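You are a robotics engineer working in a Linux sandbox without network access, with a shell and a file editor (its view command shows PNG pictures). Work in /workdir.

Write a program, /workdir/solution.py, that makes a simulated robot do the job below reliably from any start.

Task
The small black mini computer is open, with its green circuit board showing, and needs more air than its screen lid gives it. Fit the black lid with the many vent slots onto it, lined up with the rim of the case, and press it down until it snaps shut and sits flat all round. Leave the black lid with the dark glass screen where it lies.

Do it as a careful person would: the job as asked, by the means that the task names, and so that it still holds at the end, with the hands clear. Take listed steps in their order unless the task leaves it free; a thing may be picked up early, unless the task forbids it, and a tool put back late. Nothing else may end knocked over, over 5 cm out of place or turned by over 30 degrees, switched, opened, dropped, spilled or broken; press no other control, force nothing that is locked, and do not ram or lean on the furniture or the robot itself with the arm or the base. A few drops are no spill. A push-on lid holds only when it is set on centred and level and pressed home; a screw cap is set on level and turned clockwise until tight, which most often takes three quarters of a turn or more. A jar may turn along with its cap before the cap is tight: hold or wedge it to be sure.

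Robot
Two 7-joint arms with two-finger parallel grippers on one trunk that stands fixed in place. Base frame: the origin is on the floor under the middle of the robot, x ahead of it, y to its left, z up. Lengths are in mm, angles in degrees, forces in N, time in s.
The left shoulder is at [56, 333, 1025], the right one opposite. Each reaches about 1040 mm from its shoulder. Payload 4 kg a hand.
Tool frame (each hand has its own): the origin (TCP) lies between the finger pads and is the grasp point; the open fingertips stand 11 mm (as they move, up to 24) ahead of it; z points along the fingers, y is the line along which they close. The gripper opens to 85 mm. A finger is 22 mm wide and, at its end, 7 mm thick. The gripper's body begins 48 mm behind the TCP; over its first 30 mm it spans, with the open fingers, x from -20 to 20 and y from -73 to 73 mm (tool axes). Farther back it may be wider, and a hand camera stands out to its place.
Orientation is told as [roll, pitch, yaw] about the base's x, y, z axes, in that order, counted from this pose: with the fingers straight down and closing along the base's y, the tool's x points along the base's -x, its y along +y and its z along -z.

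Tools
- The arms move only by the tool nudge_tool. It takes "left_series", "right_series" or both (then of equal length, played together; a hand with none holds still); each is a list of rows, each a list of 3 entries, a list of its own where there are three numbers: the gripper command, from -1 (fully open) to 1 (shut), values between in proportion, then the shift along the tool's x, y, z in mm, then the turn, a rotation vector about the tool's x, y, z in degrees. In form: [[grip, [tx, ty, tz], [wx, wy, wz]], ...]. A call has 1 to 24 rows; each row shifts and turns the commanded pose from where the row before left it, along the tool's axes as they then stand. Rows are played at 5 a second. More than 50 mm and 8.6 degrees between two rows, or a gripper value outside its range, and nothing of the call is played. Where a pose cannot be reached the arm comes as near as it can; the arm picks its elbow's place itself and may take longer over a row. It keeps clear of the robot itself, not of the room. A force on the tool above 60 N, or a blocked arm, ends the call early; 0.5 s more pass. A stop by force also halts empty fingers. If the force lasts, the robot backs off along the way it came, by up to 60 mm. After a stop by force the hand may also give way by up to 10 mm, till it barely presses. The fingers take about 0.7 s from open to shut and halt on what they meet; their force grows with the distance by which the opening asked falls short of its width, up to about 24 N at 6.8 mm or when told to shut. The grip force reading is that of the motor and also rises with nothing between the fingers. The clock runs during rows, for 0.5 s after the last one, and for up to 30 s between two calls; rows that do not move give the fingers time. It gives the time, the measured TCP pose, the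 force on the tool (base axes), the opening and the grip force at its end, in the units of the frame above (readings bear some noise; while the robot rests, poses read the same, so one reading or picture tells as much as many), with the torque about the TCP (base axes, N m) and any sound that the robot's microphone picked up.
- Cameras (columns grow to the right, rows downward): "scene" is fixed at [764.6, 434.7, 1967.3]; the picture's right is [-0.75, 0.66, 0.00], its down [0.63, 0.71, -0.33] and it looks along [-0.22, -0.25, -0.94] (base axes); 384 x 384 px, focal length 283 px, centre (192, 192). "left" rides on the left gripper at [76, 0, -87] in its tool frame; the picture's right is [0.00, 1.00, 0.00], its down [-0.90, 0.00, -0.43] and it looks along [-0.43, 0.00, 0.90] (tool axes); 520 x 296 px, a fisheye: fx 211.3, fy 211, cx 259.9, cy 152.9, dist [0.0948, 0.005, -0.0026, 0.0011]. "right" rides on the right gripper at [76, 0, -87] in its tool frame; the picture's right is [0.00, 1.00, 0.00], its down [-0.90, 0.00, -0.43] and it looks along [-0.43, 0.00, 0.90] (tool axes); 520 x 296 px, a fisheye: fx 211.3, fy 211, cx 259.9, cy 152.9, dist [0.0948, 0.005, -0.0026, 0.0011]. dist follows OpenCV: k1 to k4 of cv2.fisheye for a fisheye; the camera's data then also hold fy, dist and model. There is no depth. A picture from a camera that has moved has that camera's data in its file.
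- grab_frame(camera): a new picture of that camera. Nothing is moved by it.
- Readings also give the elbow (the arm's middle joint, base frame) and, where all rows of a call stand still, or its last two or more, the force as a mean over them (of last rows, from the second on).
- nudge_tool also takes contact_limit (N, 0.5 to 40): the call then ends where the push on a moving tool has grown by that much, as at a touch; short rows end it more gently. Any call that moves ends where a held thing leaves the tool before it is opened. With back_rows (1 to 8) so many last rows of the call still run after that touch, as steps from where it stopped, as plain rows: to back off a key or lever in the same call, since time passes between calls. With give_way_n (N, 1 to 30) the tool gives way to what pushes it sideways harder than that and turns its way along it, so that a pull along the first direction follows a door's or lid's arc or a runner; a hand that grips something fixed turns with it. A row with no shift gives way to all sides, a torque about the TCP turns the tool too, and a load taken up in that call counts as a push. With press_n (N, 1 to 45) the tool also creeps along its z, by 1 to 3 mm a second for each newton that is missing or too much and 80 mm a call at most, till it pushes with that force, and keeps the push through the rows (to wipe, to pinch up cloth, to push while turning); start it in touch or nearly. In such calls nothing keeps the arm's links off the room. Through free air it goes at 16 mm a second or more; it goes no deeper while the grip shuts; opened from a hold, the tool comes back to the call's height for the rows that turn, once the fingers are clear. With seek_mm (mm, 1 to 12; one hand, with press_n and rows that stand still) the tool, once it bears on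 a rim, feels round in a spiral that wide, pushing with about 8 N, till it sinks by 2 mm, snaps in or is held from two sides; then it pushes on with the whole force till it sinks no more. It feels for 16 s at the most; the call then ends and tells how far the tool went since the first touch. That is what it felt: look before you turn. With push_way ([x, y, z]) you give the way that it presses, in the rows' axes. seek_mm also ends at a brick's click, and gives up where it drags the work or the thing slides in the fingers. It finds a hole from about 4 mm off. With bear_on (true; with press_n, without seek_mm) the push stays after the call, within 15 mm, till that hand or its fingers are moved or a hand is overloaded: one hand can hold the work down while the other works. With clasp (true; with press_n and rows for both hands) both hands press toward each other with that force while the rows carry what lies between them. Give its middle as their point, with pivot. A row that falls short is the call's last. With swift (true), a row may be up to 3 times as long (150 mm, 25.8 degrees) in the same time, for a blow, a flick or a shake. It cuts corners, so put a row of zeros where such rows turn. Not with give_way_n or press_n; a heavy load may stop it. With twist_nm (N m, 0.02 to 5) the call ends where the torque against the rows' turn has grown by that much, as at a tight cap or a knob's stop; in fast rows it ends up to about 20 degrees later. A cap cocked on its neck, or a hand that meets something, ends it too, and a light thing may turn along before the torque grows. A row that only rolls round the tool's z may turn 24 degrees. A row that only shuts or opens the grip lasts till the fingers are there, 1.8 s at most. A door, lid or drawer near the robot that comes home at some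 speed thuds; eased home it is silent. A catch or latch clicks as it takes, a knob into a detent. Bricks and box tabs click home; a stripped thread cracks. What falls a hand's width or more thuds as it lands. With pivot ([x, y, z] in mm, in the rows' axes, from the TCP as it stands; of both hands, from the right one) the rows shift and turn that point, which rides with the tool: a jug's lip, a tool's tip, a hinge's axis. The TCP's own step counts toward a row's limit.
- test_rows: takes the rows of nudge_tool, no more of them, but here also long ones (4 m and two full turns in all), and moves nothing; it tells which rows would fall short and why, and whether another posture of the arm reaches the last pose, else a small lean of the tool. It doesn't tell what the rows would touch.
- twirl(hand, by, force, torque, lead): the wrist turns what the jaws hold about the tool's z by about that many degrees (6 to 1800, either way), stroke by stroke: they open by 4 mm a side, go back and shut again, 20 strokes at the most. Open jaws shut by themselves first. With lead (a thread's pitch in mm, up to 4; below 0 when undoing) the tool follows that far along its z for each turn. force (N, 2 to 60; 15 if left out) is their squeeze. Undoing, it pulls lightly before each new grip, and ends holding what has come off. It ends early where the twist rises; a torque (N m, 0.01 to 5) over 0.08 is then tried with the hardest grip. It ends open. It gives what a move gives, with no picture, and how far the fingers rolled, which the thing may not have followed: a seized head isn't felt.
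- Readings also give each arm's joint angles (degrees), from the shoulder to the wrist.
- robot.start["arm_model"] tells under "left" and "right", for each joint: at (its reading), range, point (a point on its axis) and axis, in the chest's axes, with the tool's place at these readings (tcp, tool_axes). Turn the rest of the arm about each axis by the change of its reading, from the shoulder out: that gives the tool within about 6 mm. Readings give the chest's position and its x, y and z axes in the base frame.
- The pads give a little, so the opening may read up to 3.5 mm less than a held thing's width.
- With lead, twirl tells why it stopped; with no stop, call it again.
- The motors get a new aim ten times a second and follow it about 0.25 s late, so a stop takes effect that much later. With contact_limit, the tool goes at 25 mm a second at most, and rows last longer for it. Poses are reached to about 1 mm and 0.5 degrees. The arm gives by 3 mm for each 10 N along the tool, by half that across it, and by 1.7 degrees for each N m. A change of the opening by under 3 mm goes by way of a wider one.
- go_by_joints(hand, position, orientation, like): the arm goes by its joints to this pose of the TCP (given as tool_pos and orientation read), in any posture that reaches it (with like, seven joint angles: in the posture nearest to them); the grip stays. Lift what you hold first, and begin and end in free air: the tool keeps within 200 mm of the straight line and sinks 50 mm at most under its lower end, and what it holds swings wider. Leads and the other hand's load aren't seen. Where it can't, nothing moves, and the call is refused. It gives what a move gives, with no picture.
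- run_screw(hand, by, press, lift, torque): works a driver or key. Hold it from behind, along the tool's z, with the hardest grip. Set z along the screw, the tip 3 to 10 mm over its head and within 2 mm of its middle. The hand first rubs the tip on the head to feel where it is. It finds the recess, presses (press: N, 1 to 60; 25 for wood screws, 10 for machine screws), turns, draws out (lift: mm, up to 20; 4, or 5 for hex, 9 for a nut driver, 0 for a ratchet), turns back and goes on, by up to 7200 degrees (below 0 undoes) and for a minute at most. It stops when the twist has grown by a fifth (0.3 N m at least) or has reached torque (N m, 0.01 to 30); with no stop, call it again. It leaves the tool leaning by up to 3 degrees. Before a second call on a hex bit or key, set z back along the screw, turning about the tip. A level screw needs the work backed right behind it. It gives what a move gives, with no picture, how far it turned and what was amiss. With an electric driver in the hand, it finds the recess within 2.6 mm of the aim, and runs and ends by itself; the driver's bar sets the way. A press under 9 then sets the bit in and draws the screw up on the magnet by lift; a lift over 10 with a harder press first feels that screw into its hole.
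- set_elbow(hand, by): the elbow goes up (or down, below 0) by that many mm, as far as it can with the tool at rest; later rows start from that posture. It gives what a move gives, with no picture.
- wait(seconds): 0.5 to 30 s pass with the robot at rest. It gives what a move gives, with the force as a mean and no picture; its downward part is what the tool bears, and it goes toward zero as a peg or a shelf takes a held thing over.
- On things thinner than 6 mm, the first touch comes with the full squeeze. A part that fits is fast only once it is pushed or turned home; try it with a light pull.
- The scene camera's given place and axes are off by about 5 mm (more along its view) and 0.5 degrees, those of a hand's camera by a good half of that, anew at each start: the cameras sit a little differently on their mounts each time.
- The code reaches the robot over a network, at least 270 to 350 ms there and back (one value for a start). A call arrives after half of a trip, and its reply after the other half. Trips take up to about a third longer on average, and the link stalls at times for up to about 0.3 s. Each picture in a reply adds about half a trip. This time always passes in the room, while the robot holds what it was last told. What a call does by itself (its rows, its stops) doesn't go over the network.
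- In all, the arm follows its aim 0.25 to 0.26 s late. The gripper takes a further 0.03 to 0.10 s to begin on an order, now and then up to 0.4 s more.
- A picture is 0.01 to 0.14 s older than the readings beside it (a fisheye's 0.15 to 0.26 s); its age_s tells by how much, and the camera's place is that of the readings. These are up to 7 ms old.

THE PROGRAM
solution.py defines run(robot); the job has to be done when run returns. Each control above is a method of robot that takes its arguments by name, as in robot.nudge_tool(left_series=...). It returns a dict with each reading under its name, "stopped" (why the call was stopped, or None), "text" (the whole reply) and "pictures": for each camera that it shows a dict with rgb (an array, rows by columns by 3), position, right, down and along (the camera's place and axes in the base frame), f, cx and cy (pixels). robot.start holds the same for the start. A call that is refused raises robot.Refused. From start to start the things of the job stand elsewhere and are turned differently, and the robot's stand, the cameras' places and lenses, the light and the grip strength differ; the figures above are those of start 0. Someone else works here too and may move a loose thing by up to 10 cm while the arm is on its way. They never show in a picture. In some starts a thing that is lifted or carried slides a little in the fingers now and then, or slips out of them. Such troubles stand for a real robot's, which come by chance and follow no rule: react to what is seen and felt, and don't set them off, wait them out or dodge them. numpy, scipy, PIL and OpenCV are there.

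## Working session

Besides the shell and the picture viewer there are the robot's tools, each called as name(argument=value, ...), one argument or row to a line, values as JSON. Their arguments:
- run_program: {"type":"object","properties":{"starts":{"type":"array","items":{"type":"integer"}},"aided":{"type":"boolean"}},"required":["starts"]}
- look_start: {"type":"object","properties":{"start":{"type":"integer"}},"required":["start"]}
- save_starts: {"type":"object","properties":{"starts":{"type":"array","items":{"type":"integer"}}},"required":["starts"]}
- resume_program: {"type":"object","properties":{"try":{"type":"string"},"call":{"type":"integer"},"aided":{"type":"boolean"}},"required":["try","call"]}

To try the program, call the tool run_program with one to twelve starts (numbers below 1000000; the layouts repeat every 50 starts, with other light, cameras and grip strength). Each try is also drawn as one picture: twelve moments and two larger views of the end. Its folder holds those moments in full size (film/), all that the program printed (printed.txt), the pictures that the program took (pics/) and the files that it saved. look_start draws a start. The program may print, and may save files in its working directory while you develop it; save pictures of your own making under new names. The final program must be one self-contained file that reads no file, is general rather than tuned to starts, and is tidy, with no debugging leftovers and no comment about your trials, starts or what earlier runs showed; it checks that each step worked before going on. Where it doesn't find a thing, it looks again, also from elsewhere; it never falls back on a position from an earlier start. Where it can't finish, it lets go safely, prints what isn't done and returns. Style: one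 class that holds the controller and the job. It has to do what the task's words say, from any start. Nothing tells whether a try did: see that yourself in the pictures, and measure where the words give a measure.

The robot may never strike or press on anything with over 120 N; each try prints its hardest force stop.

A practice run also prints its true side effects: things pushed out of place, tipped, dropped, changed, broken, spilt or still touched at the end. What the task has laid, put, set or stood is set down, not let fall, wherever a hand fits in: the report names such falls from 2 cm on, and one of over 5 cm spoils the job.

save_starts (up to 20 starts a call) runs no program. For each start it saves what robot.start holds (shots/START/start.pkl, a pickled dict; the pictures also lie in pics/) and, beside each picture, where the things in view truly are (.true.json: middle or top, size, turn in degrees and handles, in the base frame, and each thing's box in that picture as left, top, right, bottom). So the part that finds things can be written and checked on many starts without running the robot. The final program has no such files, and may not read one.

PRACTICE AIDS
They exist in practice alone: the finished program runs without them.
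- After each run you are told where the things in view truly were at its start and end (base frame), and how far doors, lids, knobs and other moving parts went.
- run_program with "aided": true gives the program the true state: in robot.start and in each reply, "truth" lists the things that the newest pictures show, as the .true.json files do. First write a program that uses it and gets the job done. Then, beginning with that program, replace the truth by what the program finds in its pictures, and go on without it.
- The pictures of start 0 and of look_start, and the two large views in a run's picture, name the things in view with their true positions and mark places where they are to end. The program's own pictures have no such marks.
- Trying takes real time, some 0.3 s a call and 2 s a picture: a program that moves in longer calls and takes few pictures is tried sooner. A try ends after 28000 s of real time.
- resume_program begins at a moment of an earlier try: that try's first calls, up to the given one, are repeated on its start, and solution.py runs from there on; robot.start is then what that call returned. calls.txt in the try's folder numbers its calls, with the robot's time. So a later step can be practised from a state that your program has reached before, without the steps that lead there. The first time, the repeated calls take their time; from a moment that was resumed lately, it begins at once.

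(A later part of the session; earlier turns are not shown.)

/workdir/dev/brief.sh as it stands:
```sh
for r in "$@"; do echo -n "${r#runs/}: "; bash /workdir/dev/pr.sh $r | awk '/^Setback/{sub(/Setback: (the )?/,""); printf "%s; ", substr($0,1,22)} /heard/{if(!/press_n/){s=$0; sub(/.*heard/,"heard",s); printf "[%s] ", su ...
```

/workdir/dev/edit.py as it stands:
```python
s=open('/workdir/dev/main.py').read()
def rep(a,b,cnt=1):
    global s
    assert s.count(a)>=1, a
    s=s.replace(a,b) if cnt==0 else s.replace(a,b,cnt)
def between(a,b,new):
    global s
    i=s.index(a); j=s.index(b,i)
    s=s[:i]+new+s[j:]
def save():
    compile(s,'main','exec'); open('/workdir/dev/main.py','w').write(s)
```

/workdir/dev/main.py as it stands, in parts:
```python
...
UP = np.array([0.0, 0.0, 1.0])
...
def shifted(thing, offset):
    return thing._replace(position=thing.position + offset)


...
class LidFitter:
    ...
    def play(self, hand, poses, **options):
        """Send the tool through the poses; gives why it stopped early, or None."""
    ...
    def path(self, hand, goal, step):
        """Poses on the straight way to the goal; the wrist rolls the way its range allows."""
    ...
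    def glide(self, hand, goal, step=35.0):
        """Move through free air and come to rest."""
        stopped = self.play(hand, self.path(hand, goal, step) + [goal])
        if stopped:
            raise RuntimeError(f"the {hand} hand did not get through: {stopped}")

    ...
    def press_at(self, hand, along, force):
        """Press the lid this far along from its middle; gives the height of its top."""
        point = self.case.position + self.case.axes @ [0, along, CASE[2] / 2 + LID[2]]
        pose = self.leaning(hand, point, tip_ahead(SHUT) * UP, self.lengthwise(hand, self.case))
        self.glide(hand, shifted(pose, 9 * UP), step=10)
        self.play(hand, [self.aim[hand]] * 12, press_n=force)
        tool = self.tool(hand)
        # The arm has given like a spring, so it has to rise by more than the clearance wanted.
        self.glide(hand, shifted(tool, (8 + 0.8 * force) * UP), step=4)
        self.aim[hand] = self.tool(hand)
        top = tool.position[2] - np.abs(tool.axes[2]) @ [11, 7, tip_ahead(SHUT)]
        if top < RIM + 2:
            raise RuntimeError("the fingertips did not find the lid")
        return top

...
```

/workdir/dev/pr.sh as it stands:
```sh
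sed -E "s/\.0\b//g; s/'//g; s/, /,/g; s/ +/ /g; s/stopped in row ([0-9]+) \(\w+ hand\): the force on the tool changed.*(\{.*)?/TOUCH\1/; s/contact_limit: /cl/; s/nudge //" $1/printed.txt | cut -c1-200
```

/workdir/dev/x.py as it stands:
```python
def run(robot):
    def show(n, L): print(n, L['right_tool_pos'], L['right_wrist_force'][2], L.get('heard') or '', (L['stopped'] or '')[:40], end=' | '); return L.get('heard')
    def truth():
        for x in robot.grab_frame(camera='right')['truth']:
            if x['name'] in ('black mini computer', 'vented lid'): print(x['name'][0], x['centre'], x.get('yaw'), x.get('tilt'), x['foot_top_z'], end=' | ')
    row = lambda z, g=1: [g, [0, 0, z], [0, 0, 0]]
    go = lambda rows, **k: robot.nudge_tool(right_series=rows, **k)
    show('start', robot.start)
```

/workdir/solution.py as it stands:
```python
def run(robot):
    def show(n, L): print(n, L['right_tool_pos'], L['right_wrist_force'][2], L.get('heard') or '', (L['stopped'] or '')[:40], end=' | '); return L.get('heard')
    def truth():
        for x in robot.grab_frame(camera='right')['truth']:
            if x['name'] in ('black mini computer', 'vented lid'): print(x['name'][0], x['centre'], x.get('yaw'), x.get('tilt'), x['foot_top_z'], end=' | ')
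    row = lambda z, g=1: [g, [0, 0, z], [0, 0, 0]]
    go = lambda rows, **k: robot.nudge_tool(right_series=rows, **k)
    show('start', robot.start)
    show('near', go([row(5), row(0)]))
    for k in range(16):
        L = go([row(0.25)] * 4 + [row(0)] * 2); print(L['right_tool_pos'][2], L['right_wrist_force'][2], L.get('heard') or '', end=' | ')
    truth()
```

resume_program(
  try="030_start32",
  call=220,
  aided=true,
)

```text
start 32: the program ran to its end; ended at 463 s after 18 calls; force stops 0; side effects: vent lid is still touched; picture: runs/037_start32/film.png
truly, at the start (base frame, mm): black mini computer middle [788.0, -90.0, 913.0], turned -132.0 degrees; perforated lid middle [705.0, 37.0, 907.0], turned 3.0 degrees; wide window lid middle [708.0, 46.0, 902.0], turned 179.0 degrees
truly, at the end (base frame, mm): black mini computer middle [704.0, -112.0, 913.0], turned -131.0 degrees; vented lid middle [704.0, -112.0, 929.0], turned -131.0 degrees; perforated lid middle [705.0, 37.0, 907.0], turned 3.0 degrees; wide window lid middle [708.0, 46.0, 902.0], turned 179.0 degrees; ribbed camera lid middle [772.0, 38.0, 912.0], turned 2.0 degrees; camera box middle [772.0, 38.0, 907.0], turned 2.0 degrees; search key middle [842.0, -7.0, 913.0], slid to -0.0 (shut 0.0, open 1.0); mail key middle [850.0, -7.0, 913.0], slid to -0.0 (shut 0.0, open 1.0); desktop key middle [842.0, 5.0, 913.0], slid to -0.0 (shut 0.0, open 1.0); softer key middle [858.0, -7.0, 913.0], slid to -0.0 (shut 0.0, open 1.0); web key middle [850.0, 5.0, 913.0], slid to -0.0 (shut 0.0, open 1.0); help key middle [843.0, 16.0, 913.0], slid to -0.0 (shut 0.0, open 1.0); last track key middle [866.0, -8.0, 913.0], slid to -0.0 (shut 0.0, open 1.0); mute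 key middle [858.0, 4.0, 913.0], slid to -0.0 (shut 0.0, open 1.0); music key middle [851.0, 16.0, 913.0], slid to -0.0 (shut 0.0, open 1.0); green controller board middle [811.0, 51.0, 902.0], turned 2.0 degrees
truly, parts that move: search key slides from 0 (shut) to 1 (open) mm: -0 at the start, -0 to -0 on the way, -0 at the end; mail key slides from 0 (shut) to 1 (open) mm: -0 at the start, -0 to -0 on the way, -0 at the end; desktop key slides from 0 (shut) to 1 (open) mm: -0 at the start, -0 to -0 on the way, -0 at the end; softer key slides from 0 (shut) to 1 (open) mm: -0 at the start, -0 to -0 on the way, -0 at the end; web key slides from 0 (shut) to 1 (open) mm: -0 at the start, -0 to -0 on the way, -0 at the end; help key slides from 0 (shut) to 1 (open) mm: -0 at the start, -0 to -0 on the way, -0 at the end; last track key slides from 0 (shut) to 1 (open) mm: -0 at the start, -0 to -0 on the way, -0 at the end; mute key slides from 0 (shut) to 1 (open) mm: -0 at the start, -0 to -0 on the way, -0 at the end
start [704.4, -114.2, 963.2] -1.1   | near [704.3, -114.2, 958.5] 0.3   | 957.7 -0.5  | 956.6 1.9  | 955.4 2.0  | 955.4 2.0  | 955.4 3.2  | 955.4 4.7  | 955.3 5.8  | 955.2 6.1  | 955.2 5.8  | 955.2 7.6  | 955.2 8.3  | 955.2 8.0  | 955.1 8.9  | 955.0 11.3  | 955.1 9.5  | 954.9 12.6  | b [704.0, -112.0, 913.0] -131.0 0 [900.0, 925.0] | v [704.0, -112.0, 929.0] -131.0 0 [926.0, 931.0] |
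```

```bash
cd /workdir; cp dev/main.py solution.py; ls -d runs/02[4-8]* | grep -v '025_\|027_'; for r in runs/024* runs/026* runs/028*; do echo $r; head -c 900 $r/printed.txt | tr -s ' '; echo; done; bash dev/brief.sh runs/025* runs/027* | grep '931\|heard'
```

```text
runs/024_start9
runs/026_start27
runs/028_start9
runs/024_start9
straight [-0.6 -0.1 -1.1] [ 0.2 -0.4 -0.4] [ 0.2 -0.1 0.3] [-0.4 0.3 -0.1]
straight [-0.2 0.2 -1.6] [-0.5 0.1 -0.6] [-0.4 -0.1 0.2] [-0.1 0. -0.4]
straight [-0.8 -0.1 -3.5] [ 0. -0.1 0.8] [-0.3 0. -0.5] [ 0.6 -0.2 0. ]
side [-1.4 0.2 -2.2] [0.5 0. 0.1] [-0.7 0.1 -0.3] [-0.9 0.1 0.4]
side [-3. 0.9 -2.4] [ 0.9 0.2 -0.6] [-0.7 -0.1 0. ] [-0.1 -0.2 0.3]
side [-1.6 1.2 -4. ] [-0.4 0.3 0.4] [ 0.5 -0.1 -0.6] [ 0.1 -0.1 0. ]
side+out [-2. 0.9 -4. ] [-0.5 0.1 -0.6] [ 0.7 -1.1 -0.2] [ 0.2 0.5 -0.2]
side+out [-2.1 0.2 -4.8] [-0.5 1. -0.2] [ 0.2 0.5 -0.5] [0. 0.8 0.8]
side+out [-2.4 2.1 -5. ] [-0.4 0.2 -0.6] [-0.3 -0.4 -0.1] [-0.2 -0.5 -0.6]
side+in [-3.1 1.5 -5.1] [0. 1.1 0.4] [ 0.1 -0.6 -0.6] [ 0.8 -0.1 -0.4]
side+in [-1.8 0.8 -6.5] [-0.5 0.8 0. ] [-0.4 -0.2 -0.7] [ 1. -0.8 0.8]
side+in [-2.1 0.7 -7.3] [-0.7 0.1 0. ] [ 0.4 0. -0.3] [-0.3 0.6 -0.4]

runs/026_start27
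near 957.8 -0.3 | 957.8 -0.6 | 956.2 0.6 | 955.7 1.0 | 955.5 2.5 | 955.4 5.0 | 955.4 6.6 | 955.4 6.1 | 955.4 7.1 | 955.3 8.8 | 955.3 9.4 | 955.2 11.8 | 955.2 11.7 | 954.9 12.0 | 954.1 12.9 snap | press 953.9 21.3 | 

runs/028_start9
feel 955.4 1.1 | 955.5 0.6 | up 959.4 0.6 snap | press 955.0 21.5 | 

025_start103: lid slipped out of the; 931.36 931.31 931.57 OK
025_start27: 931.5 931.5 931.47 OK
027_start73: [heard: snap} ] 931.51 931.62 931.65 931.39 931.38 OK
027_start74: lid slipped out of the; [heard: snap} ] 931.54 931.68 931.68 931.54 931.51 OK
027_start76: lid does not lie in li; lid does not lie in li; [heard: snap} ] 930.1 930.01 930.16 OK
```

```bash
cd /workdir; md5sum solution.py dev/main.py dev/main_v9.py; (cat dev/x.py; cat <<'EOF'
    show('near', go([row(4), row(0)]))
    def short(L): print(L['right_tool_pos'][2], L['right_wrist_force'][2], L.get('heard') or '', end='|'); return L.get('heard')
    for k in range(14):
        if short(go([row(0.5)] * 14 + [row(0)])): break
        if go([row(-1)] * 7 + [row(0)]).get('heard'): print('UP snap'); break
    print('touches', k + 1)
    show('press', go([row(0)] * 12, press_n=22))
    truth()
EOF
) > solution.py
```

```text
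d8e0f89ed303ac378038d8bfee437653  solution.py
d8e0f89ed303ac378038d8bfee437653  dev/main.py
d8e0f89ed303ac378038d8bfee437653  dev/main_v9.py
```

resume_program(
  try="030_start32",
  call=220,
  aided=true,
)

```text
start 32: the program ran to its end; ended at 446 s after 7 calls; force stops 0; side effects: vent lid is still touched; picture: runs/038_start32/film.png
truly, at the start (base frame, mm): black mini computer middle [788.0, -90.0, 913.0], turned -132.0 degrees; perforated lid middle [705.0, 37.0, 907.0], turned 3.0 degrees; wide window lid middle [708.0, 46.0, 902.0], turned 179.0 degrees
truly, at the end (base frame, mm): black mini computer middle [705.0, -113.0, 913.0], turned -131.0 degrees; vented lid middle [704.0, -113.0, 929.0], turned -131.0 degrees; perforated lid middle [705.0, 37.0, 907.0], turned 3.0 degrees; wide window lid middle [708.0, 46.0, 902.0], turned 179.0 degrees; ribbed camera lid middle [772.0, 38.0, 912.0], turned 2.0 degrees; camera box middle [772.0, 38.0, 907.0], turned 2.0 degrees; search key middle [842.0, -7.0, 913.0], slid to -0.0 (shut 0.0, open 1.0); mail key middle [850.0, -7.0, 913.0], slid to -0.0 (shut 0.0, open 1.0); desktop key middle [842.0, 5.0, 913.0], slid to -0.0 (shut 0.0, open 1.0); softer key middle [858.0, -7.0, 913.0], slid to -0.0 (shut 0.0, open 1.0); web key middle [850.0, 5.0, 913.0], slid to -0.0 (shut 0.0, open 1.0); help key middle [843.0, 16.0, 913.0], slid to -0.0 (shut 0.0, open 1.0); last track key middle [866.0, -8.0, 913.0], slid to -0.0 (shut 0.0, open 1.0); mute key middle [858.0, 4.0, 913.0], slid to -0.0 (shut 0.0, open 1.0); music key middle [851.0, 16.0, 913.0], slid to -0.0 (shut 0.0, open 1.0); green controller board middle [811.0, 51.0, 902.0], turned 2.0 degrees
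truly, parts that move: search key slides from 0 (shut) to 1 (open) mm: -0 at the start, -0 to -0 on the way, -0 at the end; mail key slides from 0 (shut) to 1 (open) mm: -0 at the start, -0 to -0 on the way, -0 at the end; desktop key slides from 0 (shut) to 1 (open) mm: -0 at the start, -0 to -0 on the way, -0 at the end; softer key slides from 0 (shut) to 1 (open) mm: -0 at the start, -0 to -0 on the way, -0 at the end; web key slides from 0 (shut) to 1 (open) mm: -0 at the start, -0 to -0 on the way, -0 at the end; help key slides from 0 (shut) to 1 (open) mm: -0 at the start, -0 to -0 on the way, -0 at the end; last track key slides from 0 (shut) to 1 (open) mm: -0 at the start, -0 to -0 on the way, -0 at the end; mute key slides from 0 (shut) to 1 (open) mm: -0 at the start, -0 to -0 on the way, -0 at the end
start [704.4, -114.2, 963.2] -1.1   | near [704.3, -114.0, 960.3] 0.3   | 955.3 5.6 |955.4 4.0 |UP snap
touches 2
press [704.8, -114.4, 955.0] 21.1   | b [704.0, -113.0, 913.0] -131.0 0 [900.0, 925.0] | v [704.0, -113.0, 929.0] -131.0 0 [927.0, 932.0] |
```

```bash
cd /workdir; cp dev/main.py solution.py
```

```text
(no output)
```

```bash
cd /workdir; cat > dev/mk.sh <<'XEOF'
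# usage: mk.sh wx wy back
(cat dev/x.py; cat <<EOF
    show('tilt', go([[1, [0, 0, 0], [$1/2, $2/2, 0]]] * 2 + [row(0)], pivot=[0, 0, 23]))
    import numpy as np
    from scipy.spatial.transform import Rotation as R
    down = R.from_rotvec([$1, $2, 0], degrees=True).inv().apply([0, 0, 1])
    row = lambda z: [1, (z * down).tolist(), [0, 0, 0]]
    show('near', go([row(4 - $3), row(0)]))
    def short(L): print(L['right_tool_pos'][2], L['right_wrist_force'][2], L.get('heard') or '', end='|'); return L.get('heard')
    for k in range(${4:-20}):
        if short(go([row(0.5)] * 14 + [row(0)])): break
        if go([row(-1)] * 7 + [row(0)]).get('heard'): print('UP snap'); break
    print('touches', k + 1)
    truth()
    show('press', go([row(0)] * 12, press_n=22, push_way=down.tolist()))
    truth()
EOF
) > solution.py
XEOF
bash dev/mk.sh 0 10 1.9
```

```text
(no output)
```

resume_program(
  try="030_start32",
  call=220,
  aided=true,
)

```text
start 32: the program ran to its end; ended at 442 s after 7 calls; force stops 0; side effects: vent lid is still touched; picture: runs/039_start32/film.png
truly, at the start (base frame, mm): black mini computer middle [788.0, -90.0, 913.0], turned -132.0 degrees; perforated lid middle [705.0, 37.0, 907.0], turned 3.0 degrees; wide window lid middle [708.0, 46.0, 902.0], turned 179.0 degrees
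truly, at the end (base frame, mm): black mini computer middle [705.0, -113.0, 913.0], turned -131.0 degrees; vented lid middle [704.0, -113.0, 929.0], turned -131.0 degrees; perforated lid middle [705.0, 37.0, 907.0], turned 3.0 degrees; wide window lid middle [708.0, 46.0, 902.0], turned 179.0 degrees; ribbed camera lid middle [772.0, 38.0, 912.0], turned 2.0 degrees; camera box middle [772.0, 38.0, 907.0], turned 2.0 degrees; search key middle [842.0, -7.0, 913.0], slid to -0.0 (shut 0.0, open 1.0); mail key middle [850.0, -7.0, 913.0], slid to -0.0 (shut 0.0, open 1.0); desktop key middle [842.0, 5.0, 913.0], slid to -0.0 (shut 0.0, open 1.0); softer key middle [858.0, -7.0, 913.0], slid to -0.0 (shut 0.0, open 1.0); web key middle [850.0, 5.0, 913.0], slid to -0.0 (shut 0.0, open 1.0); help key middle [843.0, 16.0, 913.0], slid to -0.0 (shut 0.0, open 1.0); last track key middle [866.0, -8.0, 913.0], slid to -0.0 (shut 0.0, open 1.0); mute key middle [858.0, 4.0, 913.0], slid to -0.0 (shut 0.0, open 1.0); music key middle [851.0, 16.0, 913.0], slid to -0.0 (shut 0.0, open 1.0); green controller board middle [811.0, 51.0, 902.0], turned 2.0 degrees
truly, parts that move: search key slides from 0 (shut) to 1 (open) mm: -0 at the start, -0 to -0 on the way, -0 at the end; mail key slides from 0 (shut) to 1 (open) mm: -0 at the start, -0 to -0 on the way, -0 at the end; desktop key slides from 0 (shut) to 1 (open) mm: -0 at the start, -0 to -0 on the way, -0 at the end; softer key slides from 0 (shut) to 1 (open) mm: -0 at the start, -0 to -0 on the way, -0 at the end; web key slides from 0 (shut) to 1 (open) mm: -0 at the start, -0 to -0 on the way, -0 at the end; help key slides from 0 (shut) to 1 (open) mm: -0 at the start, -0 to -0 on the way, -0 at the end; last track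 key slides from 0 (shut) to 1 (open) mm: -0 at the start, -0 to -0 on the way, -0 at the end; mute key slides from 0 (shut) to 1 (open) mm: -0 at the start, -0 to -0 on the way, -0 at the end
start [704.4, -114.2, 963.2] -1.1   | tilt [701.7, -111.8, 964.2] 0.2   | near [701.8, -111.4, 961.5] -0.5   | 956.9 4.5 |UP snap
touches 1
b [704.0, -113.0, 913.0] -131.0 0 [900.0, 925.0] | v [704.0, -113.0, 929.0] -131.0 0 [927.0, 932.0] | press [703.3, -110.8, 956.8] 21.2   | b [704.0, -113.0, 913.0] -131.0 0 [900.0, 925.0] | v [704.0, -113.0, 929.0] -131.0 0 [927.0, 932.0] |
```

```bash
cd /workdir; bash dev/mk.sh 7 7 2.1
```

```text
(no output)
```

resume_program(
  try="030_start32",
  call=220,
  aided=true,
)

```text
start 32: the program ran to its end; ended at 442 s after 7 calls; force stops 0; side effects: vent lid is still touched; picture: runs/040_start32/film.png
truly, at the start (base frame, mm): black mini computer middle [788.0, -90.0, 913.0], turned -132.0 degrees; perforated lid middle [705.0, 37.0, 907.0], turned 3.0 degrees; wide window lid middle [708.0, 46.0, 902.0], turned 179.0 degrees
truly, at the end (base frame, mm): black mini computer middle [705.0, -113.0, 913.0], turned -131.0 degrees; vented lid middle [704.0, -113.0, 929.0], turned -131.0 degrees; perforated lid middle [705.0, 37.0, 907.0], turned 3.0 degrees; wide window lid middle [708.0, 46.0, 902.0], turned 179.0 degrees; ribbed camera lid middle [772.0, 38.0, 912.0], turned 2.0 degrees; camera box middle [772.0, 38.0, 907.0], turned 2.0 degrees; search key middle [842.0, -7.0, 913.0], slid to -0.0 (shut 0.0, open 1.0); mail key middle [850.0, -7.0, 913.0], slid to -0.0 (shut 0.0, open 1.0); desktop key middle [842.0, 5.0, 913.0], slid to -0.0 (shut 0.0, open 1.0); softer key middle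 [858.0, -7.0, 913.0], slid to -0.0 (shut 0.0, open 1.0); web key middle [850.0, 5.0, 913.0], slid to -0.0 (shut 0.0, open 1.0); help key middle [843.0, 16.0, 913.0], slid to -0.0 (shut 0.0, open 1.0); last track key middle [866.0, -8.0, 913.0], slid to -0.0 (shut 0.0, open 1.0); mute key middle [858.0, 4.0, 913.0], slid to -0.0 (shut 0.0, open 1.0); music key middle [851.0, 16.0, 913.0], slid to -0.0 (shut 0.0, open 1.0); green controller board middle [811.0, 51.0, 902.0], turned 2.0 degrees
truly, parts that move: search key slides from 0 (shut) to 1 (open) mm: -0 at the start, -0 to -0 on the way, -0 at the end; mail key slides from 0 (shut) to 1 (open) mm: -0 at the start, -0 to -0 on the way, -0 at the end; desktop key slides from 0 (shut) to 1 (open) mm: -0 at the start, -0 to -0 on the way, -0 at the end; softer key slides from 0 (shut) to 1 (open) mm: -0 at the start, -0 to -0 on the way, -0 at the end; web key slides from 0 (shut) to 1 (open) mm: -0 at the start, -0 to -0 on the way, -0 at the end; help key slides from 0 (shut) to 1 (open) mm: -0 at the start, -0 to -0 on the way, -0 at the end; last track key slides from 0 (shut) to 1 (open) mm: -0 at the start, -0 to -0 on the way, -0 at the end; mute key slides from 0 (shut) to 1 (open) mm: -0 at the start, -0 to -0 on the way, -0 at the end
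start [704.4, -114.2, 963.2] -1.1   | tilt [700.7, -114.6, 964.3] 0.2   | near [701.0, -114.9, 962.0] -0.5   | 956.4 4.5 |UP snap
touches 1
b [704.0, -113.0, 913.0] -131.0 0 [900.0, 925.0] | v [703.0, -113.0, 929.0] -131.0 0 [927.0, 932.0] | press [700.9, -113.9, 955.9] 21.0   | b [704.0, -113.0, 913.0] -131.0 0 [900.0, 925.0] | v [704.0, -113.0, 929.0] -131.0 0 [927.0, 932.0] |
```

```bash
cd /workdir; cp dev/main.py solution.py
```

```text
(no output)
```

```bash
cd /workdir; (cat dev/x.py; cat <<'EOF'
    def short(L): print(L['right_tool_pos'][2], L['right_wrist_force'][2], L.get('heard') or '', end='|'); return L.get('heard')
    z = lambda L: L['right_tool_pos'][2]
    z0 = z(go([row(-35), row(-35), row(0)]))
    for f in (22, 35):
        L = go([row(0)] * 3, press_n=f); print('free', f, z0 - z(L), L['clock']); z1 = z(L); L = go([row(z1 - z0)] + [row(0)]); z0 = z(L); print(L['clock'])
    L = go([row((z0 - 959) / 8)] * 8 + [row(0)] * 2); short(L)
    for k in range(25):
        if short(go([row(11), row(0)])): break
        if go([row(-25), row(0)]).get('heard'): print('UP snap'); break
        go([row(3.5)] * 4 + [row(0)])
    print('touches', k + 1)
    truth()
EOF
) > solution.py
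```

```text
(no output)
```

resume_program(
  try="030_start32",
  call=220,
  aided=true,
)

```text
start 32: the program ran to its end; ended at 449 s after 14 calls; force stops 0; side effects: vent lid is still touched; picture: runs/041_start32/film.png
truly, at the start (base frame, mm): black mini computer middle [788.0, -90.0, 913.0], turned -132.0 degrees; perforated lid middle [705.0, 37.0, 907.0], turned 3.0 degrees; wide window lid middle [708.0, 46.0, 902.0], turned 179.0 degrees
truly, at the end (base frame, mm): black mini computer middle [704.0, -113.0, 913.0], turned -131.0 degrees; vented lid middle [704.0, -113.0, 928.0], turned -131.0 degrees; perforated lid middle [705.0, 37.0, 907.0], turned 3.0 degrees; wide window lid middle [708.0, 46.0, 902.0], turned 179.0 degrees; ribbed camera lid middle [772.0, 38.0, 912.0], turned 2.0 degrees; camera box middle [772.0, 38.0, 907.0], turned 2.0 degrees; search key middle [842.0, -7.0, 913.0], slid to -0.0 (shut 0.0, open 1.0); mail key middle [850.0, -7.0, 913.0], slid to -0.0 (shut 0.0, open 1.0); desktop key middle [842.0, 5.0, 913.0], slid to -0.0 (shut 0.0, open 1.0); softer key middle [858.0, -7.0, 913.0], slid to -0.0 (shut 0.0, open 1.0); web key middle [850.0, 5.0, 913.0], slid to -0.0 (shut 0.0, open 1.0); help key middle [843.0, 16.0, 913.0], slid to -0.0 (shut 0.0, open 1.0); last track key middle [866.0, -8.0, 913.0], slid to -0.0 (shut 0.0, open 1.0); mute key middle [858.0, 4.0, 913.0], slid to -0.0 (shut 0.0, open 1.0); music key middle [851.0, 16.0, 913.0], slid to -0.0 (shut 0.0, open 1.0); green controller board middle [811.0, 51.0, 902.0], turned 2.0 degrees
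truly, parts that move: search key slides from 0 (shut) to 1 (open) mm: -0 at the start, -0 to -0 on the way, -0 at the end; mail key slides from 0 (shut) to 1 (open) mm: -0 at the start, -0 to -0 on the way, -0 at the end; desktop key slides from 0 (shut) to 1 (open) mm: -0 at the start, -0 to -0 on the way, -0 at the end; softer key slides from 0 (shut) to 1 (open) mm: -0 at the start, -0 to -0 on the way, -0 at the end; web key slides from 0 (shut) to 1 (open) mm: -0 at the start, -0 to -0 on the way, -0 at the end; help key slides from 0 (shut) to 1 (open) mm: -0 at the start, -0 to -0 on the way, -0 at the end; last track key slides from 0 (shut) to 1 (open) mm: -0 at the start, -0 to -0 on the way, -0 at the end; mute key slides from 0 (shut) to 1 (open) mm: -0 at the start, -0 to -0 on the way, -0 at the end
start [704.4, -114.2, 963.2] -1.1   | free 22 17.199999999999932 432.0
433.2
free 35 17.699999999999932 434.8
436.0
958.1 0.0 |955.1 10.3 |955.3 9.6 |954.3 8.2 snap|touches 3
b [704.0, -113.0, 913.0] -131.0 0 [900.0, 925.0] | v [704.0, -113.0, 928.0] -131.0 0 [926.0, 931.0] |
```

```bash
cd /workdir; cp dev/main.py solution.py
```

```text
(no output)
```

```bash
cd /workdir; (cat dev/x.py; cat <<'EOF'
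    show('near', go([row(3), row(0)]))
    L = go([row(18)] + [row(0)] * 11, press_n=22); show('press', L); print(L['text'][:300])
    truth()
    go([row(-5)] * 8 + [row(0)]); z = lambda L: L['right_tool_pos'][2]
    for n in (0, 1, 2, 4):
        L = go([row(0)]); L = go([row((z(L) - 960) / 3)] * 3 + [row(0)])
        show(f'n{n}', go([row(18)] + [row(0)] * n, press_n=22)); go([row(-5)] * 8 + [row(0)])
    z0 = z(go([row(-30), row(0)])); print('free', z0 - z(go([row(18)] + [row(0)] * 2, press_n=22)))
EOF
) > solution.py
```

```text
(no output)
```

resume_program(
  try="030_start32",
  call=220,
  aided=true,
)

```text
start 32: the program ran to its end; ended at 467 s after 22 calls; force stops 0; side effects: none; picture: runs/042_start32/film.png
truly, at the start (base frame, mm): black mini computer middle [788.0, -90.0, 913.0], turned -132.0 degrees; perforated lid middle [705.0, 37.0, 907.0], turned 3.0 degrees; wide window lid middle [708.0, 46.0, 902.0], turned 179.0 degrees
truly, at the end (base frame, mm): black mini computer middle [705.0, -112.0, 913.0], turned -131.0 degrees; vented lid middle [705.0, -112.0, 928.0], turned -131.0 degrees; perforated lid middle [705.0, 37.0, 907.0], turned 3.0 degrees; wide window lid middle [708.0, 46.0, 902.0], turned 179.0 degrees; ribbed camera lid middle [772.0, 38.0, 912.0], turned 2.0 degrees; camera box middle [772.0, 38.0, 907.0], turned 2.0 degrees; search key middle [842.0, -7.0, 913.0], slid to -0.0 (shut 0.0, open 1.0); mail key middle [850.0, -7.0, 913.0], slid to -0.0 (shut 0.0, open 1.0); desktop key middle [842.0, 5.0, 913.0], slid to -0.0 (shut 0.0, open 1.0); softer key middle [858.0, -7.0, 913.0], slid to -0.0 (shut 0.0, open 1.0); web key middle [850.0, 5.0, 913.0], slid to -0.0 (shut 0.0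, open 1.0); help key middle [843.0, 16.0, 913.0], slid to -0.0 (shut 0.0, open 1.0); last track key middle [866.0, -8.0, 913.0], slid to -0.0 (shut 0.0, open 1.0); mute key middle [858.0, 4.0, 913.0], slid to -0.0 (shut 0.0, open 1.0); music key middle [851.0, 16.0, 913.0], slid to -0.0 (shut 0.0, open 1.0); green controller board middle [811.0, 51.0, 902.0], turned 2.0 degrees
truly, parts that move: search key slides from 0 (shut) to 1 (open) mm: -0 at the start, -0 to -0 on the way, -0 at the end; mail key slides from 0 (shut) to 1 (open) mm: -0 at the start, -0 to -0 on the way, -0 at the end; desktop key slides from 0 (shut) to 1 (open) mm: -0 at the start, -0 to -0 on the way, -0 at the end; softer key slides from 0 (shut) to 1 (open) mm: -0 at the start, -0 to -0 on the way, -0 at the end; web key slides from 0 (shut) to 1 (open) mm: -0 at the start, -0 to -0 on the way, -0 at the end; help key slides from 0 (shut) to 1 (open) mm: -0 at the start, -0 to -0 on the way, -0 at the end; last track key slides from 0 (shut) to 1 (open) mm: -0 at the start, -0 to -0 on the way, -0 at the end; mute key slides from 0 (shut) to 1 (open) mm: -0 at the start, -0 to -0 on the way, -0 at the end
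start [704.4, -114.2, 963.2] -1.1   | near [704.2, -114.0, 961.3] 0.3   | press [705.1, -114.2, 953.8] 21.6 snap  | clock: 433.2
left_tool_pos: [349.4, 428.9, 1100.2]
left_orientation: [0.1, 0.0, 179.9]
left_wrist_force: [-0.2, -0.5, 0.2]
left_mean force: [0.0, -0.18, 0.11]
left_wrist_torque: [-0.02, 0.02, 0.0]
left_finger_gap: 85.3
left_gripper_force: 0.1
left_joint angles: [4.7, -1.5, 23.3, 97.9, 0.5, 83.5, 18.
b [704.0, -113.0, 913.0] -131.0 0 [900.0, 925.0] | v [705.0, -113.0, 928.0] -131.0 0 [925.0, 930.0] | n0 [704.3, -116.3, 953.8] 20.6   | n1 [704.0, -116.6, 954.1] 23.7   | n2 [704.7, -115.6, 953.9] 22.4   | n4 [704.8, -116.0, 954.1] 22.7   | free 35.30000000000007
```

```bash
cd /workdir; cp dev/main.py solution.py
```

```text
(no output)
```

```bash
cd /workdir; cat > /tmp/e.py <<'EOF'
import sys; sys.path.insert(0,'/workdir/dev')
from edit import *
rep('''        self.glide(hand, shifted(pose, 9 * UP), step=10)
        self.play(hand, [self.aim[hand]] * 12, press_n=force)
''','''        self.glide(hand, shifted(pose, 6 * UP), step=10)
        # A hesitant touch may catch the lid short of home, so it is shut in one firm stroke.
        stroke = 0 if self.snapped else 18
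        self.play(hand, [shifted(self.aim[hand], -stroke * UP)] * 12, press_n=force)
''')
save()
EOF
python3 /tmp/e.py; awk 'length>100' dev/main.py; cp dev/main.py dev/main_v10.py; cat dev/main.py dev/debug.py > solution.py
```

```text
(no output)
```

run_program(
  starts=[80,81,82,83,84,85,86,87,88,89,176,163],
  aided=true,
)

```text
start 80: the program ran to its end; ended at 171 s after 75 calls; force stops 0; side effects: none; picture: runs/043_start80/film.png
truly, at the start (base frame, mm): black mini computer middle [694.0, -84.0, 913.0], turned -59.0 degrees; perforated lid middle [705.0, 37.0, 907.0], turned 3.0 degrees; wide window lid middle [708.0, 46.0, 902.0], turned 179.0 degrees; ribbed camera lid middle [772.0, 38.0, 912.0], turned 2.0 degrees; camera box middle [772.0, 38.0, 907.0], turned 2.0 degrees; blue computer board middle [780.0, 149.0, 909.0], turned -2.0 degrees; green controller board middle [811.0, 51.0, 902.0], turned 2.0 degrees; antenna middle [822.0, 145.0, 902.0], turned -12.0 degrees; wireless dongle middle [840.0, 159.0, 904.0], turned 1.0 degrees; usb microphone middle [862.0, 155.0, 903.0], turned 2.0 degrees; mini keyboard middle [880.0, 47.0, 906.0], turned 88.0 degrees; card adapter middle [889.0, 161.0, 902.0], turned 0.0 degrees; vented lid middle [780.0, -250.0, 902.0], turned 0.0 degrees; ribbed blue plug middle [940.0, 58.0, 904.0], turned -15.0 degrees; top left unit drawer middle [820.0, -113.0, 779.0], slid to 0.0 (shut 0.0, open 475.0); clear pot middle [941.0, 157.0, 911.0], turned 0.0 degrees
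truly, at the end (base frame, mm): black mini computer middle [695.0, -83.0, 913.0], turned -59.0 degrees
truly, parts that move: top left unit drawer slides from 0 (shut) to 475 (open) mm: 0 at the start, 0 to 0 on the way, 0 at the end; search key slides from 0 (shut) to 1 (open) mm: -0 at the start, -0 to -0 on the way, -0 at the end; desktop key slides from 0 (shut) to 1 (open) mm: -0 at the start, -0 to -0 on the way, -0 at the end; mail key slides from 0 (shut) to 1 (open) mm: -0 at the start, -0 to -0 on the way, -0 at the end; help key slides from 0 (shut) to 1 (open) mm: -0 at the start, -0 to -0 on the way, -0 at the end; web key slides from 0 (shut) to 1 (open) mm: -0 at the start, -0 to -0 on the way, -0 at the end; softer key slides from 0 (shut) to 1 (open) mm: -0 at the start, -0 to -0 on the way, -0 at the end; music key slides from 0 (shut) to 1 (open) mm: -0 at the start, -0 to -0 on the way, -0 at the end

start 81: the program ran to its end; ended at 273 s after 124 calls; force stops 0; side effects: none; picture: runs/043_start81/film.png
truly, at the start (base frame, mm): black mini computer middle [576.0, 287.0, 913.0], turned 148.0 degrees; perforated lid middle [705.0, 137.0, 907.0], turned 3.0 degrees; wide window lid middle [708.0, 146.0, 902.0], turned 179.0 degrees; ribbed camera lid middle [772.0, 138.0, 912.0], turned 2.0 degrees; camera box middle [772.0, 138.0, 907.0], turned 2.0 degrees; blue computer board middle [780.0, 249.0, 909.0], turned -2.0 degrees
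truly, at the end (base frame, mm): black mini computer middle [577.0, 288.0, 913.0], turned 148.0 degrees; crumb middle [586.0, 376.0, 901.0], turned 20.0 degrees; vented lid middle [577.0, 288.0, 928.0], turned 149.0 degrees
truly, parts that move: ok key slides from 0 (shut) to 1 (open) mm: -0 at the start, -0 to -0 on the way, -0 at the end; help key slides from 0 (shut) to 1 (open) mm: -0 at the start, -0 to -0 on the way, -0 at the end; end key slides from 0 (shut) to 1 (open) mm: -0 at the start, -0 to -0 on the way, -0 at the end; right click key slides from 0 (shut) to 1 (open) mm: -0 at the start, -0 to -0 on the way, -0 at the end; keyboard power switch slides from 0 (shut) to 4 (open) mm: -0 at the start, -0 to -0 on the way, -0 at the end; desktop key slides from 0 (shut) to 1 (open) mm: -0 at the start, -0 to -0 on the way, -0 at the end; music key slides from 0 (shut) to 1 (open) mm: -0 at the start, -0 to -0 on the way, -0 at the end; search key slides from 0 (shut) to 1 (open) mm: -0 at the start, -0 to -0 on the way, -0 at the end

start 82: the program ran to its end; ended at 195 s after 87 calls; force stops 0; side effects: none; picture: runs/043_start82/film.png
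truly, at the start (base frame, mm): black mini computer middle [788.0, -90.0, 913.0], turned -132.0 degrees; perforated lid middle [705.0, 37.0, 907.0], turned 3.0 degrees; wide window lid middle [708.0, 46.0, 902.0], turned 179.0 degrees
truly, at the end (base frame, mm): black mini computer middle [707.0, -96.0, 913.0], turned -126.0 degrees
truly, parts that move: left click key slides from 0 (shut) to 1 (open) mm: -0 at the start, -0 to -0 on the way, -0 at the end; space key slides from 0 (shut) to 1 (open) mm: -0 at the start, -0 to -0 on the way, -0 at the end; top left unit drawer slides from 0 (shut) to 475 (open) mm: 0 at the start, 0 to 0 on the way, 0 at the end; right click key slides from 0 (shut) to 1 (open) mm: -0 at the start, -0 to -0 on the way, -0 at the end; enter key slides from 0 (shut) to 1 (open) mm: -0 at the start, -0 to -0 on the way, -0 at the end; search key slides from 0 (shut) to 1 (open) mm: -0 at the start, -0 to -0 on the way, -0 at the end; mail key slides from 0 (shut) to 1 (open) mm: -0 at the start, -0 to -0 on the way, -0 at the end; desktop key slides from 0 (shut) to 1 (open) mm: -0 at the start, -0 to -0 on the way, -0 at the end

start 83: the program ran to its end; ended at 314 s after 139 calls; force stops 0; side effects: none; picture: runs/043_start83/film.png
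truly, at the start (base frame, mm): black mini computer middle [658.0, 336.0, 913.0], turned 76.0 degrees; perforated lid middle [655.0, 37.0, 907.0], turned 3.0 degrees; vented lid middle [730.0, -250.0, 902.0], turned 0.0 degrees; wide window lid middle [658.0, 46.0, 902.0], turned 179.0 degrees; ribbed camera lid middle [722.0, 38.0, 912.0], turned 2.0 degrees; camera box middle [722.0, 38.0, 907.0], turned 2.0 degrees; blue computer board middle [730.0, 149.0, 909.0], turned -2.0 degrees; green controller board middle [761.0, 51.0, 902.0], turned 2.0 degrees; antenna middle [772.0, 145.0, 902.0], turned -12.0 degrees
truly, at the end (base frame, mm): black mini computer middle [594.0, 369.0, 913.0], turned 80.0 degrees; vented lid middle [594.0, 369.0, 928.0], turned 80.0 degrees
truly, parts that move: keyboard power switch slides from 0 (shut) to 4 (open) mm: -0 at the start, -0 to -0 on the way, -0 at the end; right click key slides from 0 (shut) to 1 (open) mm: -0 at the start, -0 to -0 on the way, -0 at the end; delete key slides from 0 (shut) to 1 (open) mm: -0 at the start, -0 to -0 on the way, -0 at the end; left click key slides from 0 (shut) to 1 (open) mm: -0 at the start, -0 to -0 on the way, -0 at the end; second left unit drawer slides from 0 (shut) to 475 (open) mm: 0 at the start, 0 to 0 on the way, 0 at the end; search key slides from 0 (shut) to 1 (open) mm: -0 at the start, -0 to -0 on the way, -0 at the end; mail key slides from 0 (shut) to 1 (open) mm: -0 at the start, -0 to -0 on the way, -0 at the end; softer key slides from 0 (shut) to 1 (open) mm: -0 at the start, -0 to -0 on the way, -0 at the end

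start 84: the program ran to its end; ended at 274 s after 121 calls; force stops 0; side effects: none; picture: runs/043_start84/film.png
truly, at the start (base frame, mm): black mini computer middle [677.0, 249.0, 913.0], turned -147.0 degrees
truly, at the end (base frame, mm): black mini computer middle [741.0, 255.0, 913.0], turned -145.0 degrees
truly, parts that move: keyboard power switch slides from 0 (shut) to 4 (open) mm: -0 at the start, -0 to -0 on the way, -0 at the end; right click key slides from 0 (shut) to 1 (open) mm: -0 at the start, -0 to -0 on the way, -0 at the end; delete key slides from 0 (shut) to 1 (open) mm: -0 at the start, -0 to -0 on the way, -0 at the end; f ten key slides from 0 (shut) to 1 (open) mm: -0 at the start, -0 to -0 on the way, -0 at the end; backspace key slides from 0 (shut) to 1 (open) mm: -0 at the start, -0 to -0 on the way, -0 at the end; reset button slides from 0 (shut) to 0 (open) mm: -0 at the start, -0 to -0 on the way, -0 at the end; top left unit drawer slides from 0 (shut) to 475 (open) mm: 0 at the start, 0 to 0 on the way, 0 at the end; second left unit drawer slides from 0 (shut) to 475 (open) mm: 0 at the start, 0 to 0 on the way, 0 at the end

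start 85: the program ran to its end; ended at 269 s after 123 calls; force stops 0; side effects: none; picture: runs/043_start85/film.png
truly, at the start (base frame, mm): black mini computer middle [615.0, 252.0, 913.0], turned 19.0 degrees
truly, at the end (base frame, mm): black mini computer middle [660.0, 196.0, 913.0], turned 20.0 degrees; vented lid middle [660.0, 196.0, 928.0], turned 19.0 degrees
truly, parts that move: ok key slides from 0 (shut) to 1 (open) mm: -0 at the start, -0 to -0 on the way, -0 at the end; right click key slides from 0 (shut) to 1 (open) mm: -0 at the start, -0 to -0 on the way, -0 at the end; end key slides from 0 (shut) to 1 (open) mm: -0 at the start, -0 to -0 on the way, -0 at the end; help key slides from 0 (shut) to 1 (open) mm: -0 at the start, -0 to -0 on the way, -0 at the end; delete key slides from 0 (shut) to 1 (open) mm: -0 at the start, -0 to -0 on the way, -0 at the end; keyboard power switch slides from 0 (shut) to 4 (open) mm: -0 at the start, -0 to -0 on the way, -0 at the end; board power button slides from 0 (shut) to 0 (open) mm: -0 at the start, -0 to -0 on the way, -0 at the end; desktop key slides from 0 (shut) to 1 (open) mm: -0 at the start, -0 to -0 on the way, -0 at the end

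start 86: the program ran to its end; ended at 463 s after 190 calls; force stops 0; side effects: none; picture: runs/043_start86/film.png
truly, at the start (base frame, mm): black mini computer middle [674.0, 370.0, 913.0], turned -50.0 degrees; perforated lid middle [655.0, 37.0, 907.0], turned 3.0 degrees; wide window lid middle [658.0, 46.0, 902.0], turned 179.0 degrees; vented lid middle [730.0, -250.0, 902.0], turned 0.0 degrees; ribbed camera lid middle [722.0, 38.0, 912.0], turned 2.0 degrees; camera box middle [722.0, 38.0, 907.0], turned 2.0 degrees; green controller board middle [761.0, 51.0, 902.0], turned 2.0 degrees
truly, at the end (base frame, mm): black mini computer middle [629.0, 299.0, 913.0], turned -46.0 degrees; vented lid middle [629.0, 299.0, 928.0], turned 135.0 degrees
truly, parts that move: delete key slides from 0 (shut) to 1 (open) mm: -0 at the start, -0 to -0 on the way, -0 at the end; right click key slides from 0 (shut) to 1 (open) mm: -0 at the start, -0 to -0 on the way, -0 at the end; keyboard power switch slides from 0 (shut) to 4 (open) mm: -0 at the start, -0 to -0 on the way, -0 at the end; left click key slides from 0 (shut) to 1 (open) mm: -0 at the start, -0 to -0 on the way, -0 at the end; backspace key slides from 0 (shut) to 1 (open) mm: -0 at the start, -0 to -0 on the way, -0 at the end; f ten key slides from 0 (shut) to 1 (open) mm: -0 at the start, -0 to -0 on the way, -0 at the end; reset button slides from 0 (shut) to 0 (open) mm: -0 at the start, -0 to -0 on the way, -0 at the end; page up key slides from 0 (shut) to 1 (open) mm: -0 at the start, -0 to -0 on the way, -0 at the end

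start 87: the program ran to its end; ended at 358 s after 157 calls; force stops 0; side effects: none; picture: runs/043_start87/film.png
truly, at the start (base frame, mm): black mini computer middle [817.0, 363.0, 913.0], turned 27.0 degrees
truly, at the end (base frame, mm): black mini computer middle [806.0, 356.0, 913.0], turned 27.0 degrees; crumb middle [636.0, 276.0, 901.0], turned 20.0 degrees
truly, parts that move: delete key slides from 0 (shut) to 1 (open) mm: -0 at the start, -0 to -0 on the way, -0 at the end; right click key slides from 0 (shut) to 1 (open) mm: -0 at the start, -0 to -0 on the way, -0 at the end; backspace key slides from 0 (shut) to 1 (open) mm: -0 at the start, -0 to -0 on the way, -0 at the end; enter key slides from 0 (shut) to 1 (open) mm: -0 at the start, -0 to -0 on the way, -0 at the end; top left unit drawer slides from 0 (shut) to 475 (open) mm: 0 at the start, 0 to 0 on the way, 0 at the end; search key slides from 0 (shut) to 1 (open) mm: -0 at the start, -0 to -0 on the way, -0 at the end; mail key slides from 0 (shut) to 1 (open) mm: -0 at the start, -0 to -0 on the way, -0 at the end; softer key slides from 0 (shut) to 1 (open) mm: -0 at the start, -0 to -0 on the way, -0 at the end

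start 88: the program ran to its end; ended at 269 s after 125 calls; force stops 0; side effects: none; picture: runs/043_start88/film.png
truly, at the start (base frame, mm): black mini computer middle [647.0, 395.0, 913.0], turned -48.0 degrees; perforated lid middle [655.0, 137.0, 907.0], turned 3.0 degrees; wide window lid middle [658.0, 146.0, 902.0], turned 179.0 degrees; vented lid middle [730.0, -150.0, 902.0], turned 0.0 degrees
truly, at the end (base frame, mm): black mini computer middle [689.0, 353.0, 913.0], turned -51.0 degrees; vented lid middle [689.0, 353.0, 928.0], turned 129.0 degrees
truly, parts that move: keyboard power switch slides from 0 (shut) to 4 (open) mm: -0 at the start, -0 to -0 on the way, -0 at the end; delete key slides from 0 (shut) to 1 (open) mm: -0 at the start, -0 to -0 on the way, -0 at the end; right click key slides from 0 (shut) to 1 (open) mm: -0 at the start, -0 to -0 on the way, -0 at the end; backspace key slides from 0 (shut) to 1 (open) mm: -0 at the start, -0 to -0 on the way, -0 at the end; card adapter lock slider slides from 0 (shut) to 3 (open) mm: 0 at the start, 0 to 0 on the way, 0 at the end; f ten key slides from 0 (shut) to 1 (open) mm: -0 at the start, -0 to -0 on the way, -0 at the end; top left unit drawer slides from 0 (shut) to 475 (open) mm: 0 at the start, 0 to 0 on the way, 0 at the end; search key slides from 0 (shut) to 1 (open) mm: -0 at the start, -0 to -0 on the way, -0 at the end

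start 89: the program ran to its end; ended at 242 s after 106 calls; force stops 0; side effects: none; picture: runs/043_start89/film.png
truly, at the start (base frame, mm): black mini computer middle [572.0, 156.0, 913.0], turned -2.0 degrees; perforated lid middle [705.0, 37.0, 907.0], turned 3.0 degrees; wide window lid middle [708.0, 46.0, 902.0], turned 179.0 degrees
truly, at the end (base frame, mm): black mini computer middle [574.0, 155.0, 913.0], turned -2.0 degrees; vented lid middle [574.0, 155.0, 928.0], turned -2.0 degrees
truly, parts that move: keyboard power switch slides from 0 (shut) to 4 (open) mm: -0 at the start, -0 to -0 on the way, -0 at the end; help key slides from 0 (shut) to 1 (open) mm: -0 at the start, -0 to -0 on the way, -0 at the end; ok key slides from 0 (shut) to 1 (open) mm: -0 at the start, -0 to -0 on the way, -0 at the end; desktop key slides from 0 (shut) to 1 (open) mm: -0 at the start, -0 to -0 on the way, -0 at the end; search key slides from 0 (shut) to 1 (open) mm: -0 at the start, -0 to -0 on the way, -0 at the end; end key slides from 0 (shut) to 1 (open) mm: -0 at the start, -0 to -0 on the way, -0 at the end; right click key slides from 0 (shut) to 1 (open) mm: -0 at the start, -0 to -0 on the way, -0 at the end; top left unit drawer slides from 0 (shut) to 475 (open) mm: 0 at the start, 0 to 0 on the way, 0 at the end

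start 176: the program ran to its end; ended at 357 s after 169 calls; force stops 0; side effects: none; picture: runs/043_start176/film.png
truly, at the start (base frame, mm): black mini computer middle [655.0, 256.0, 913.0], turned -51.0 degrees; vented lid middle [780.0, -150.0, 902.0], turned 0.0 degrees; perforated lid middle [705.0, 137.0, 907.0], turned 3.0 degrees; wide window lid middle [708.0, 146.0, 902.0], turned 179.0 degrees
truly, at the end (base frame, mm): black mini computer middle [657.0, 256.0, 913.0], turned -51.0 degrees; crumb middle [586.0, 376.0, 901.0], turned 20.0 degrees; vented lid middle [657.0, 256.0, 928.0], turned 129.0 degrees
truly, parts that move: keyboard power switch slides from 0 (shut) to 4 (open) mm: -0 at the start, -0 to -0 on the way, -0 at the end; ok key slides from 0 (shut) to 1 (open) mm: -0 at the start, -0 to -0 on the way, -0 at the end; help key slides from 0 (shut) to 1 (open) mm: -0 at the start, -0 to -0 on the way, -0 at the end; desktop key slides from 0 (shut) to 1 (open) mm: -0 at the start, -0 to -0 on the way, -0 at the end; music key slides from 0 (shut) to 1 (open) mm: -0 at the start, -0 to -0 on the way, -0 at the end; right click key slides from 0 (shut) to 1 (open) mm: -0 at the start, -0 to -0 on the way, -0 at the end; delete key slides from 0 (shut) to 1 (open) mm: -0 at the start, -0 to -0 on the way, -0 at the end; end key slides from 0 (shut) to 1 (open) mm: -0 at the start, -0 to -0 on the way, -0 at the end

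start 163: the program ran to its end; ended at 260 s after 121 calls; force stops 0; side effects: none; picture: runs/043_start163/film.png
truly, at the start (base frame, mm): black mini computer middle [599.0, 42.0, 913.0], turned -24.0 degrees; perforated lid middle [705.0, 87.0, 907.0], turned 3.0 degrees; wide window lid middle [708.0, 96.0, 902.0], turned 179.0 degrees; ribbed camera lid middle [772.0, 88.0, 912.0], turned 2.0 degrees; camera box middle [772.0, 88.0, 907.0], turned 2.0 degrees; blue computer board middle [780.0, 199.0, 909.0], turned -2.0 degrees
truly, at the end (base frame, mm): black mini computer middle [600.0, 43.0, 913.0], turned -24.0 degrees
truly, parts that move: top left unit drawer slides from 0 (shut) to 475 (open) mm: 0 at the start, 0 to 0 on the way, 0 at the end; desktop key slides from 0 (shut) to 1 (open) mm: -0 at the start, -0 to -0 on the way, -0 at the end; help key slides from 0 (shut) to 1 (open) mm: -0 at the start, -0 to -0 on the way, -0 at the end; search key slides from 0 (shut) to 1 (open) mm: -0 at the start, -0 to -0 on the way, -0 at the end; keyboard power switch slides from 0 (shut) to 4 (open) mm: -0 at the start, -0 to -0 on the way, -0 at the end; music key slides from 0 (shut) to 1 (open) mm: -0 at the start, -0 to -0 on the way, -0 at the end; ok key slides from 0 (shut) to 1 (open) mm: -0 at the start, -0 to -0 on the way, -0 at the end; home key slides from 0 (shut) to 1 (open) mm: -0 at the start, -0 to -0 on the way, -0 at the end
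```

```bash
cd /workdir; bash dev/brief.sh runs/043*
```

```text
043_start163: lid slipped out of the; 930.27 930.13 930.02 OK
043_start176: lid slipped out of the; lid slipped out of the; lid slipped out of the; 930.32 930.18 930.43 OK
043_start80: 930.28 930.26 930.1 OK
043_start81: lid slipped out of the; 930.44 930.52 930.46 OK
043_start82: 930.23 929.88 930.41 OK
043_start83: lid slipped out of the; lid slipped out of the; lid slipped out of the; 930.42 930.27 930.34 OK
043_start84: 930.35 930.14 930.08 OK
043_start85: 930.13 930.21 930.32 OK
043_start86: lid slipped out of the; lid slipped out of the; lid slipped out of the; lid slipped out of the; 930.39 930.29 930.34 OK
043_start87: lid slipped out of the; 930.37 930.3 930.41 OK
043_start88: 930.37 930.41 930.09 OK
043_start89: 930.47 930.29 930.36 OK
```

```bash
cd /workdir; grep -c MOVE_CASE runs/043*/printed.txt | paste -sd' '
```

```text
runs/043_start163/printed.txt:0 runs/043_start176/printed.txt:0 runs/043_start80/printed.txt:0 runs/043_start81/printed.txt:0 runs/043_start82/printed.txt:0 runs/043_start83/printed.txt:0 runs/043_start84/printed.txt:0 runs/043_start85/printed.txt:0 runs/043_start86/printed.txt:0 runs/043_start87/printed.txt:2 runs/043_start88/printed.txt:0 runs/043_start89/printed.txt:0
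```

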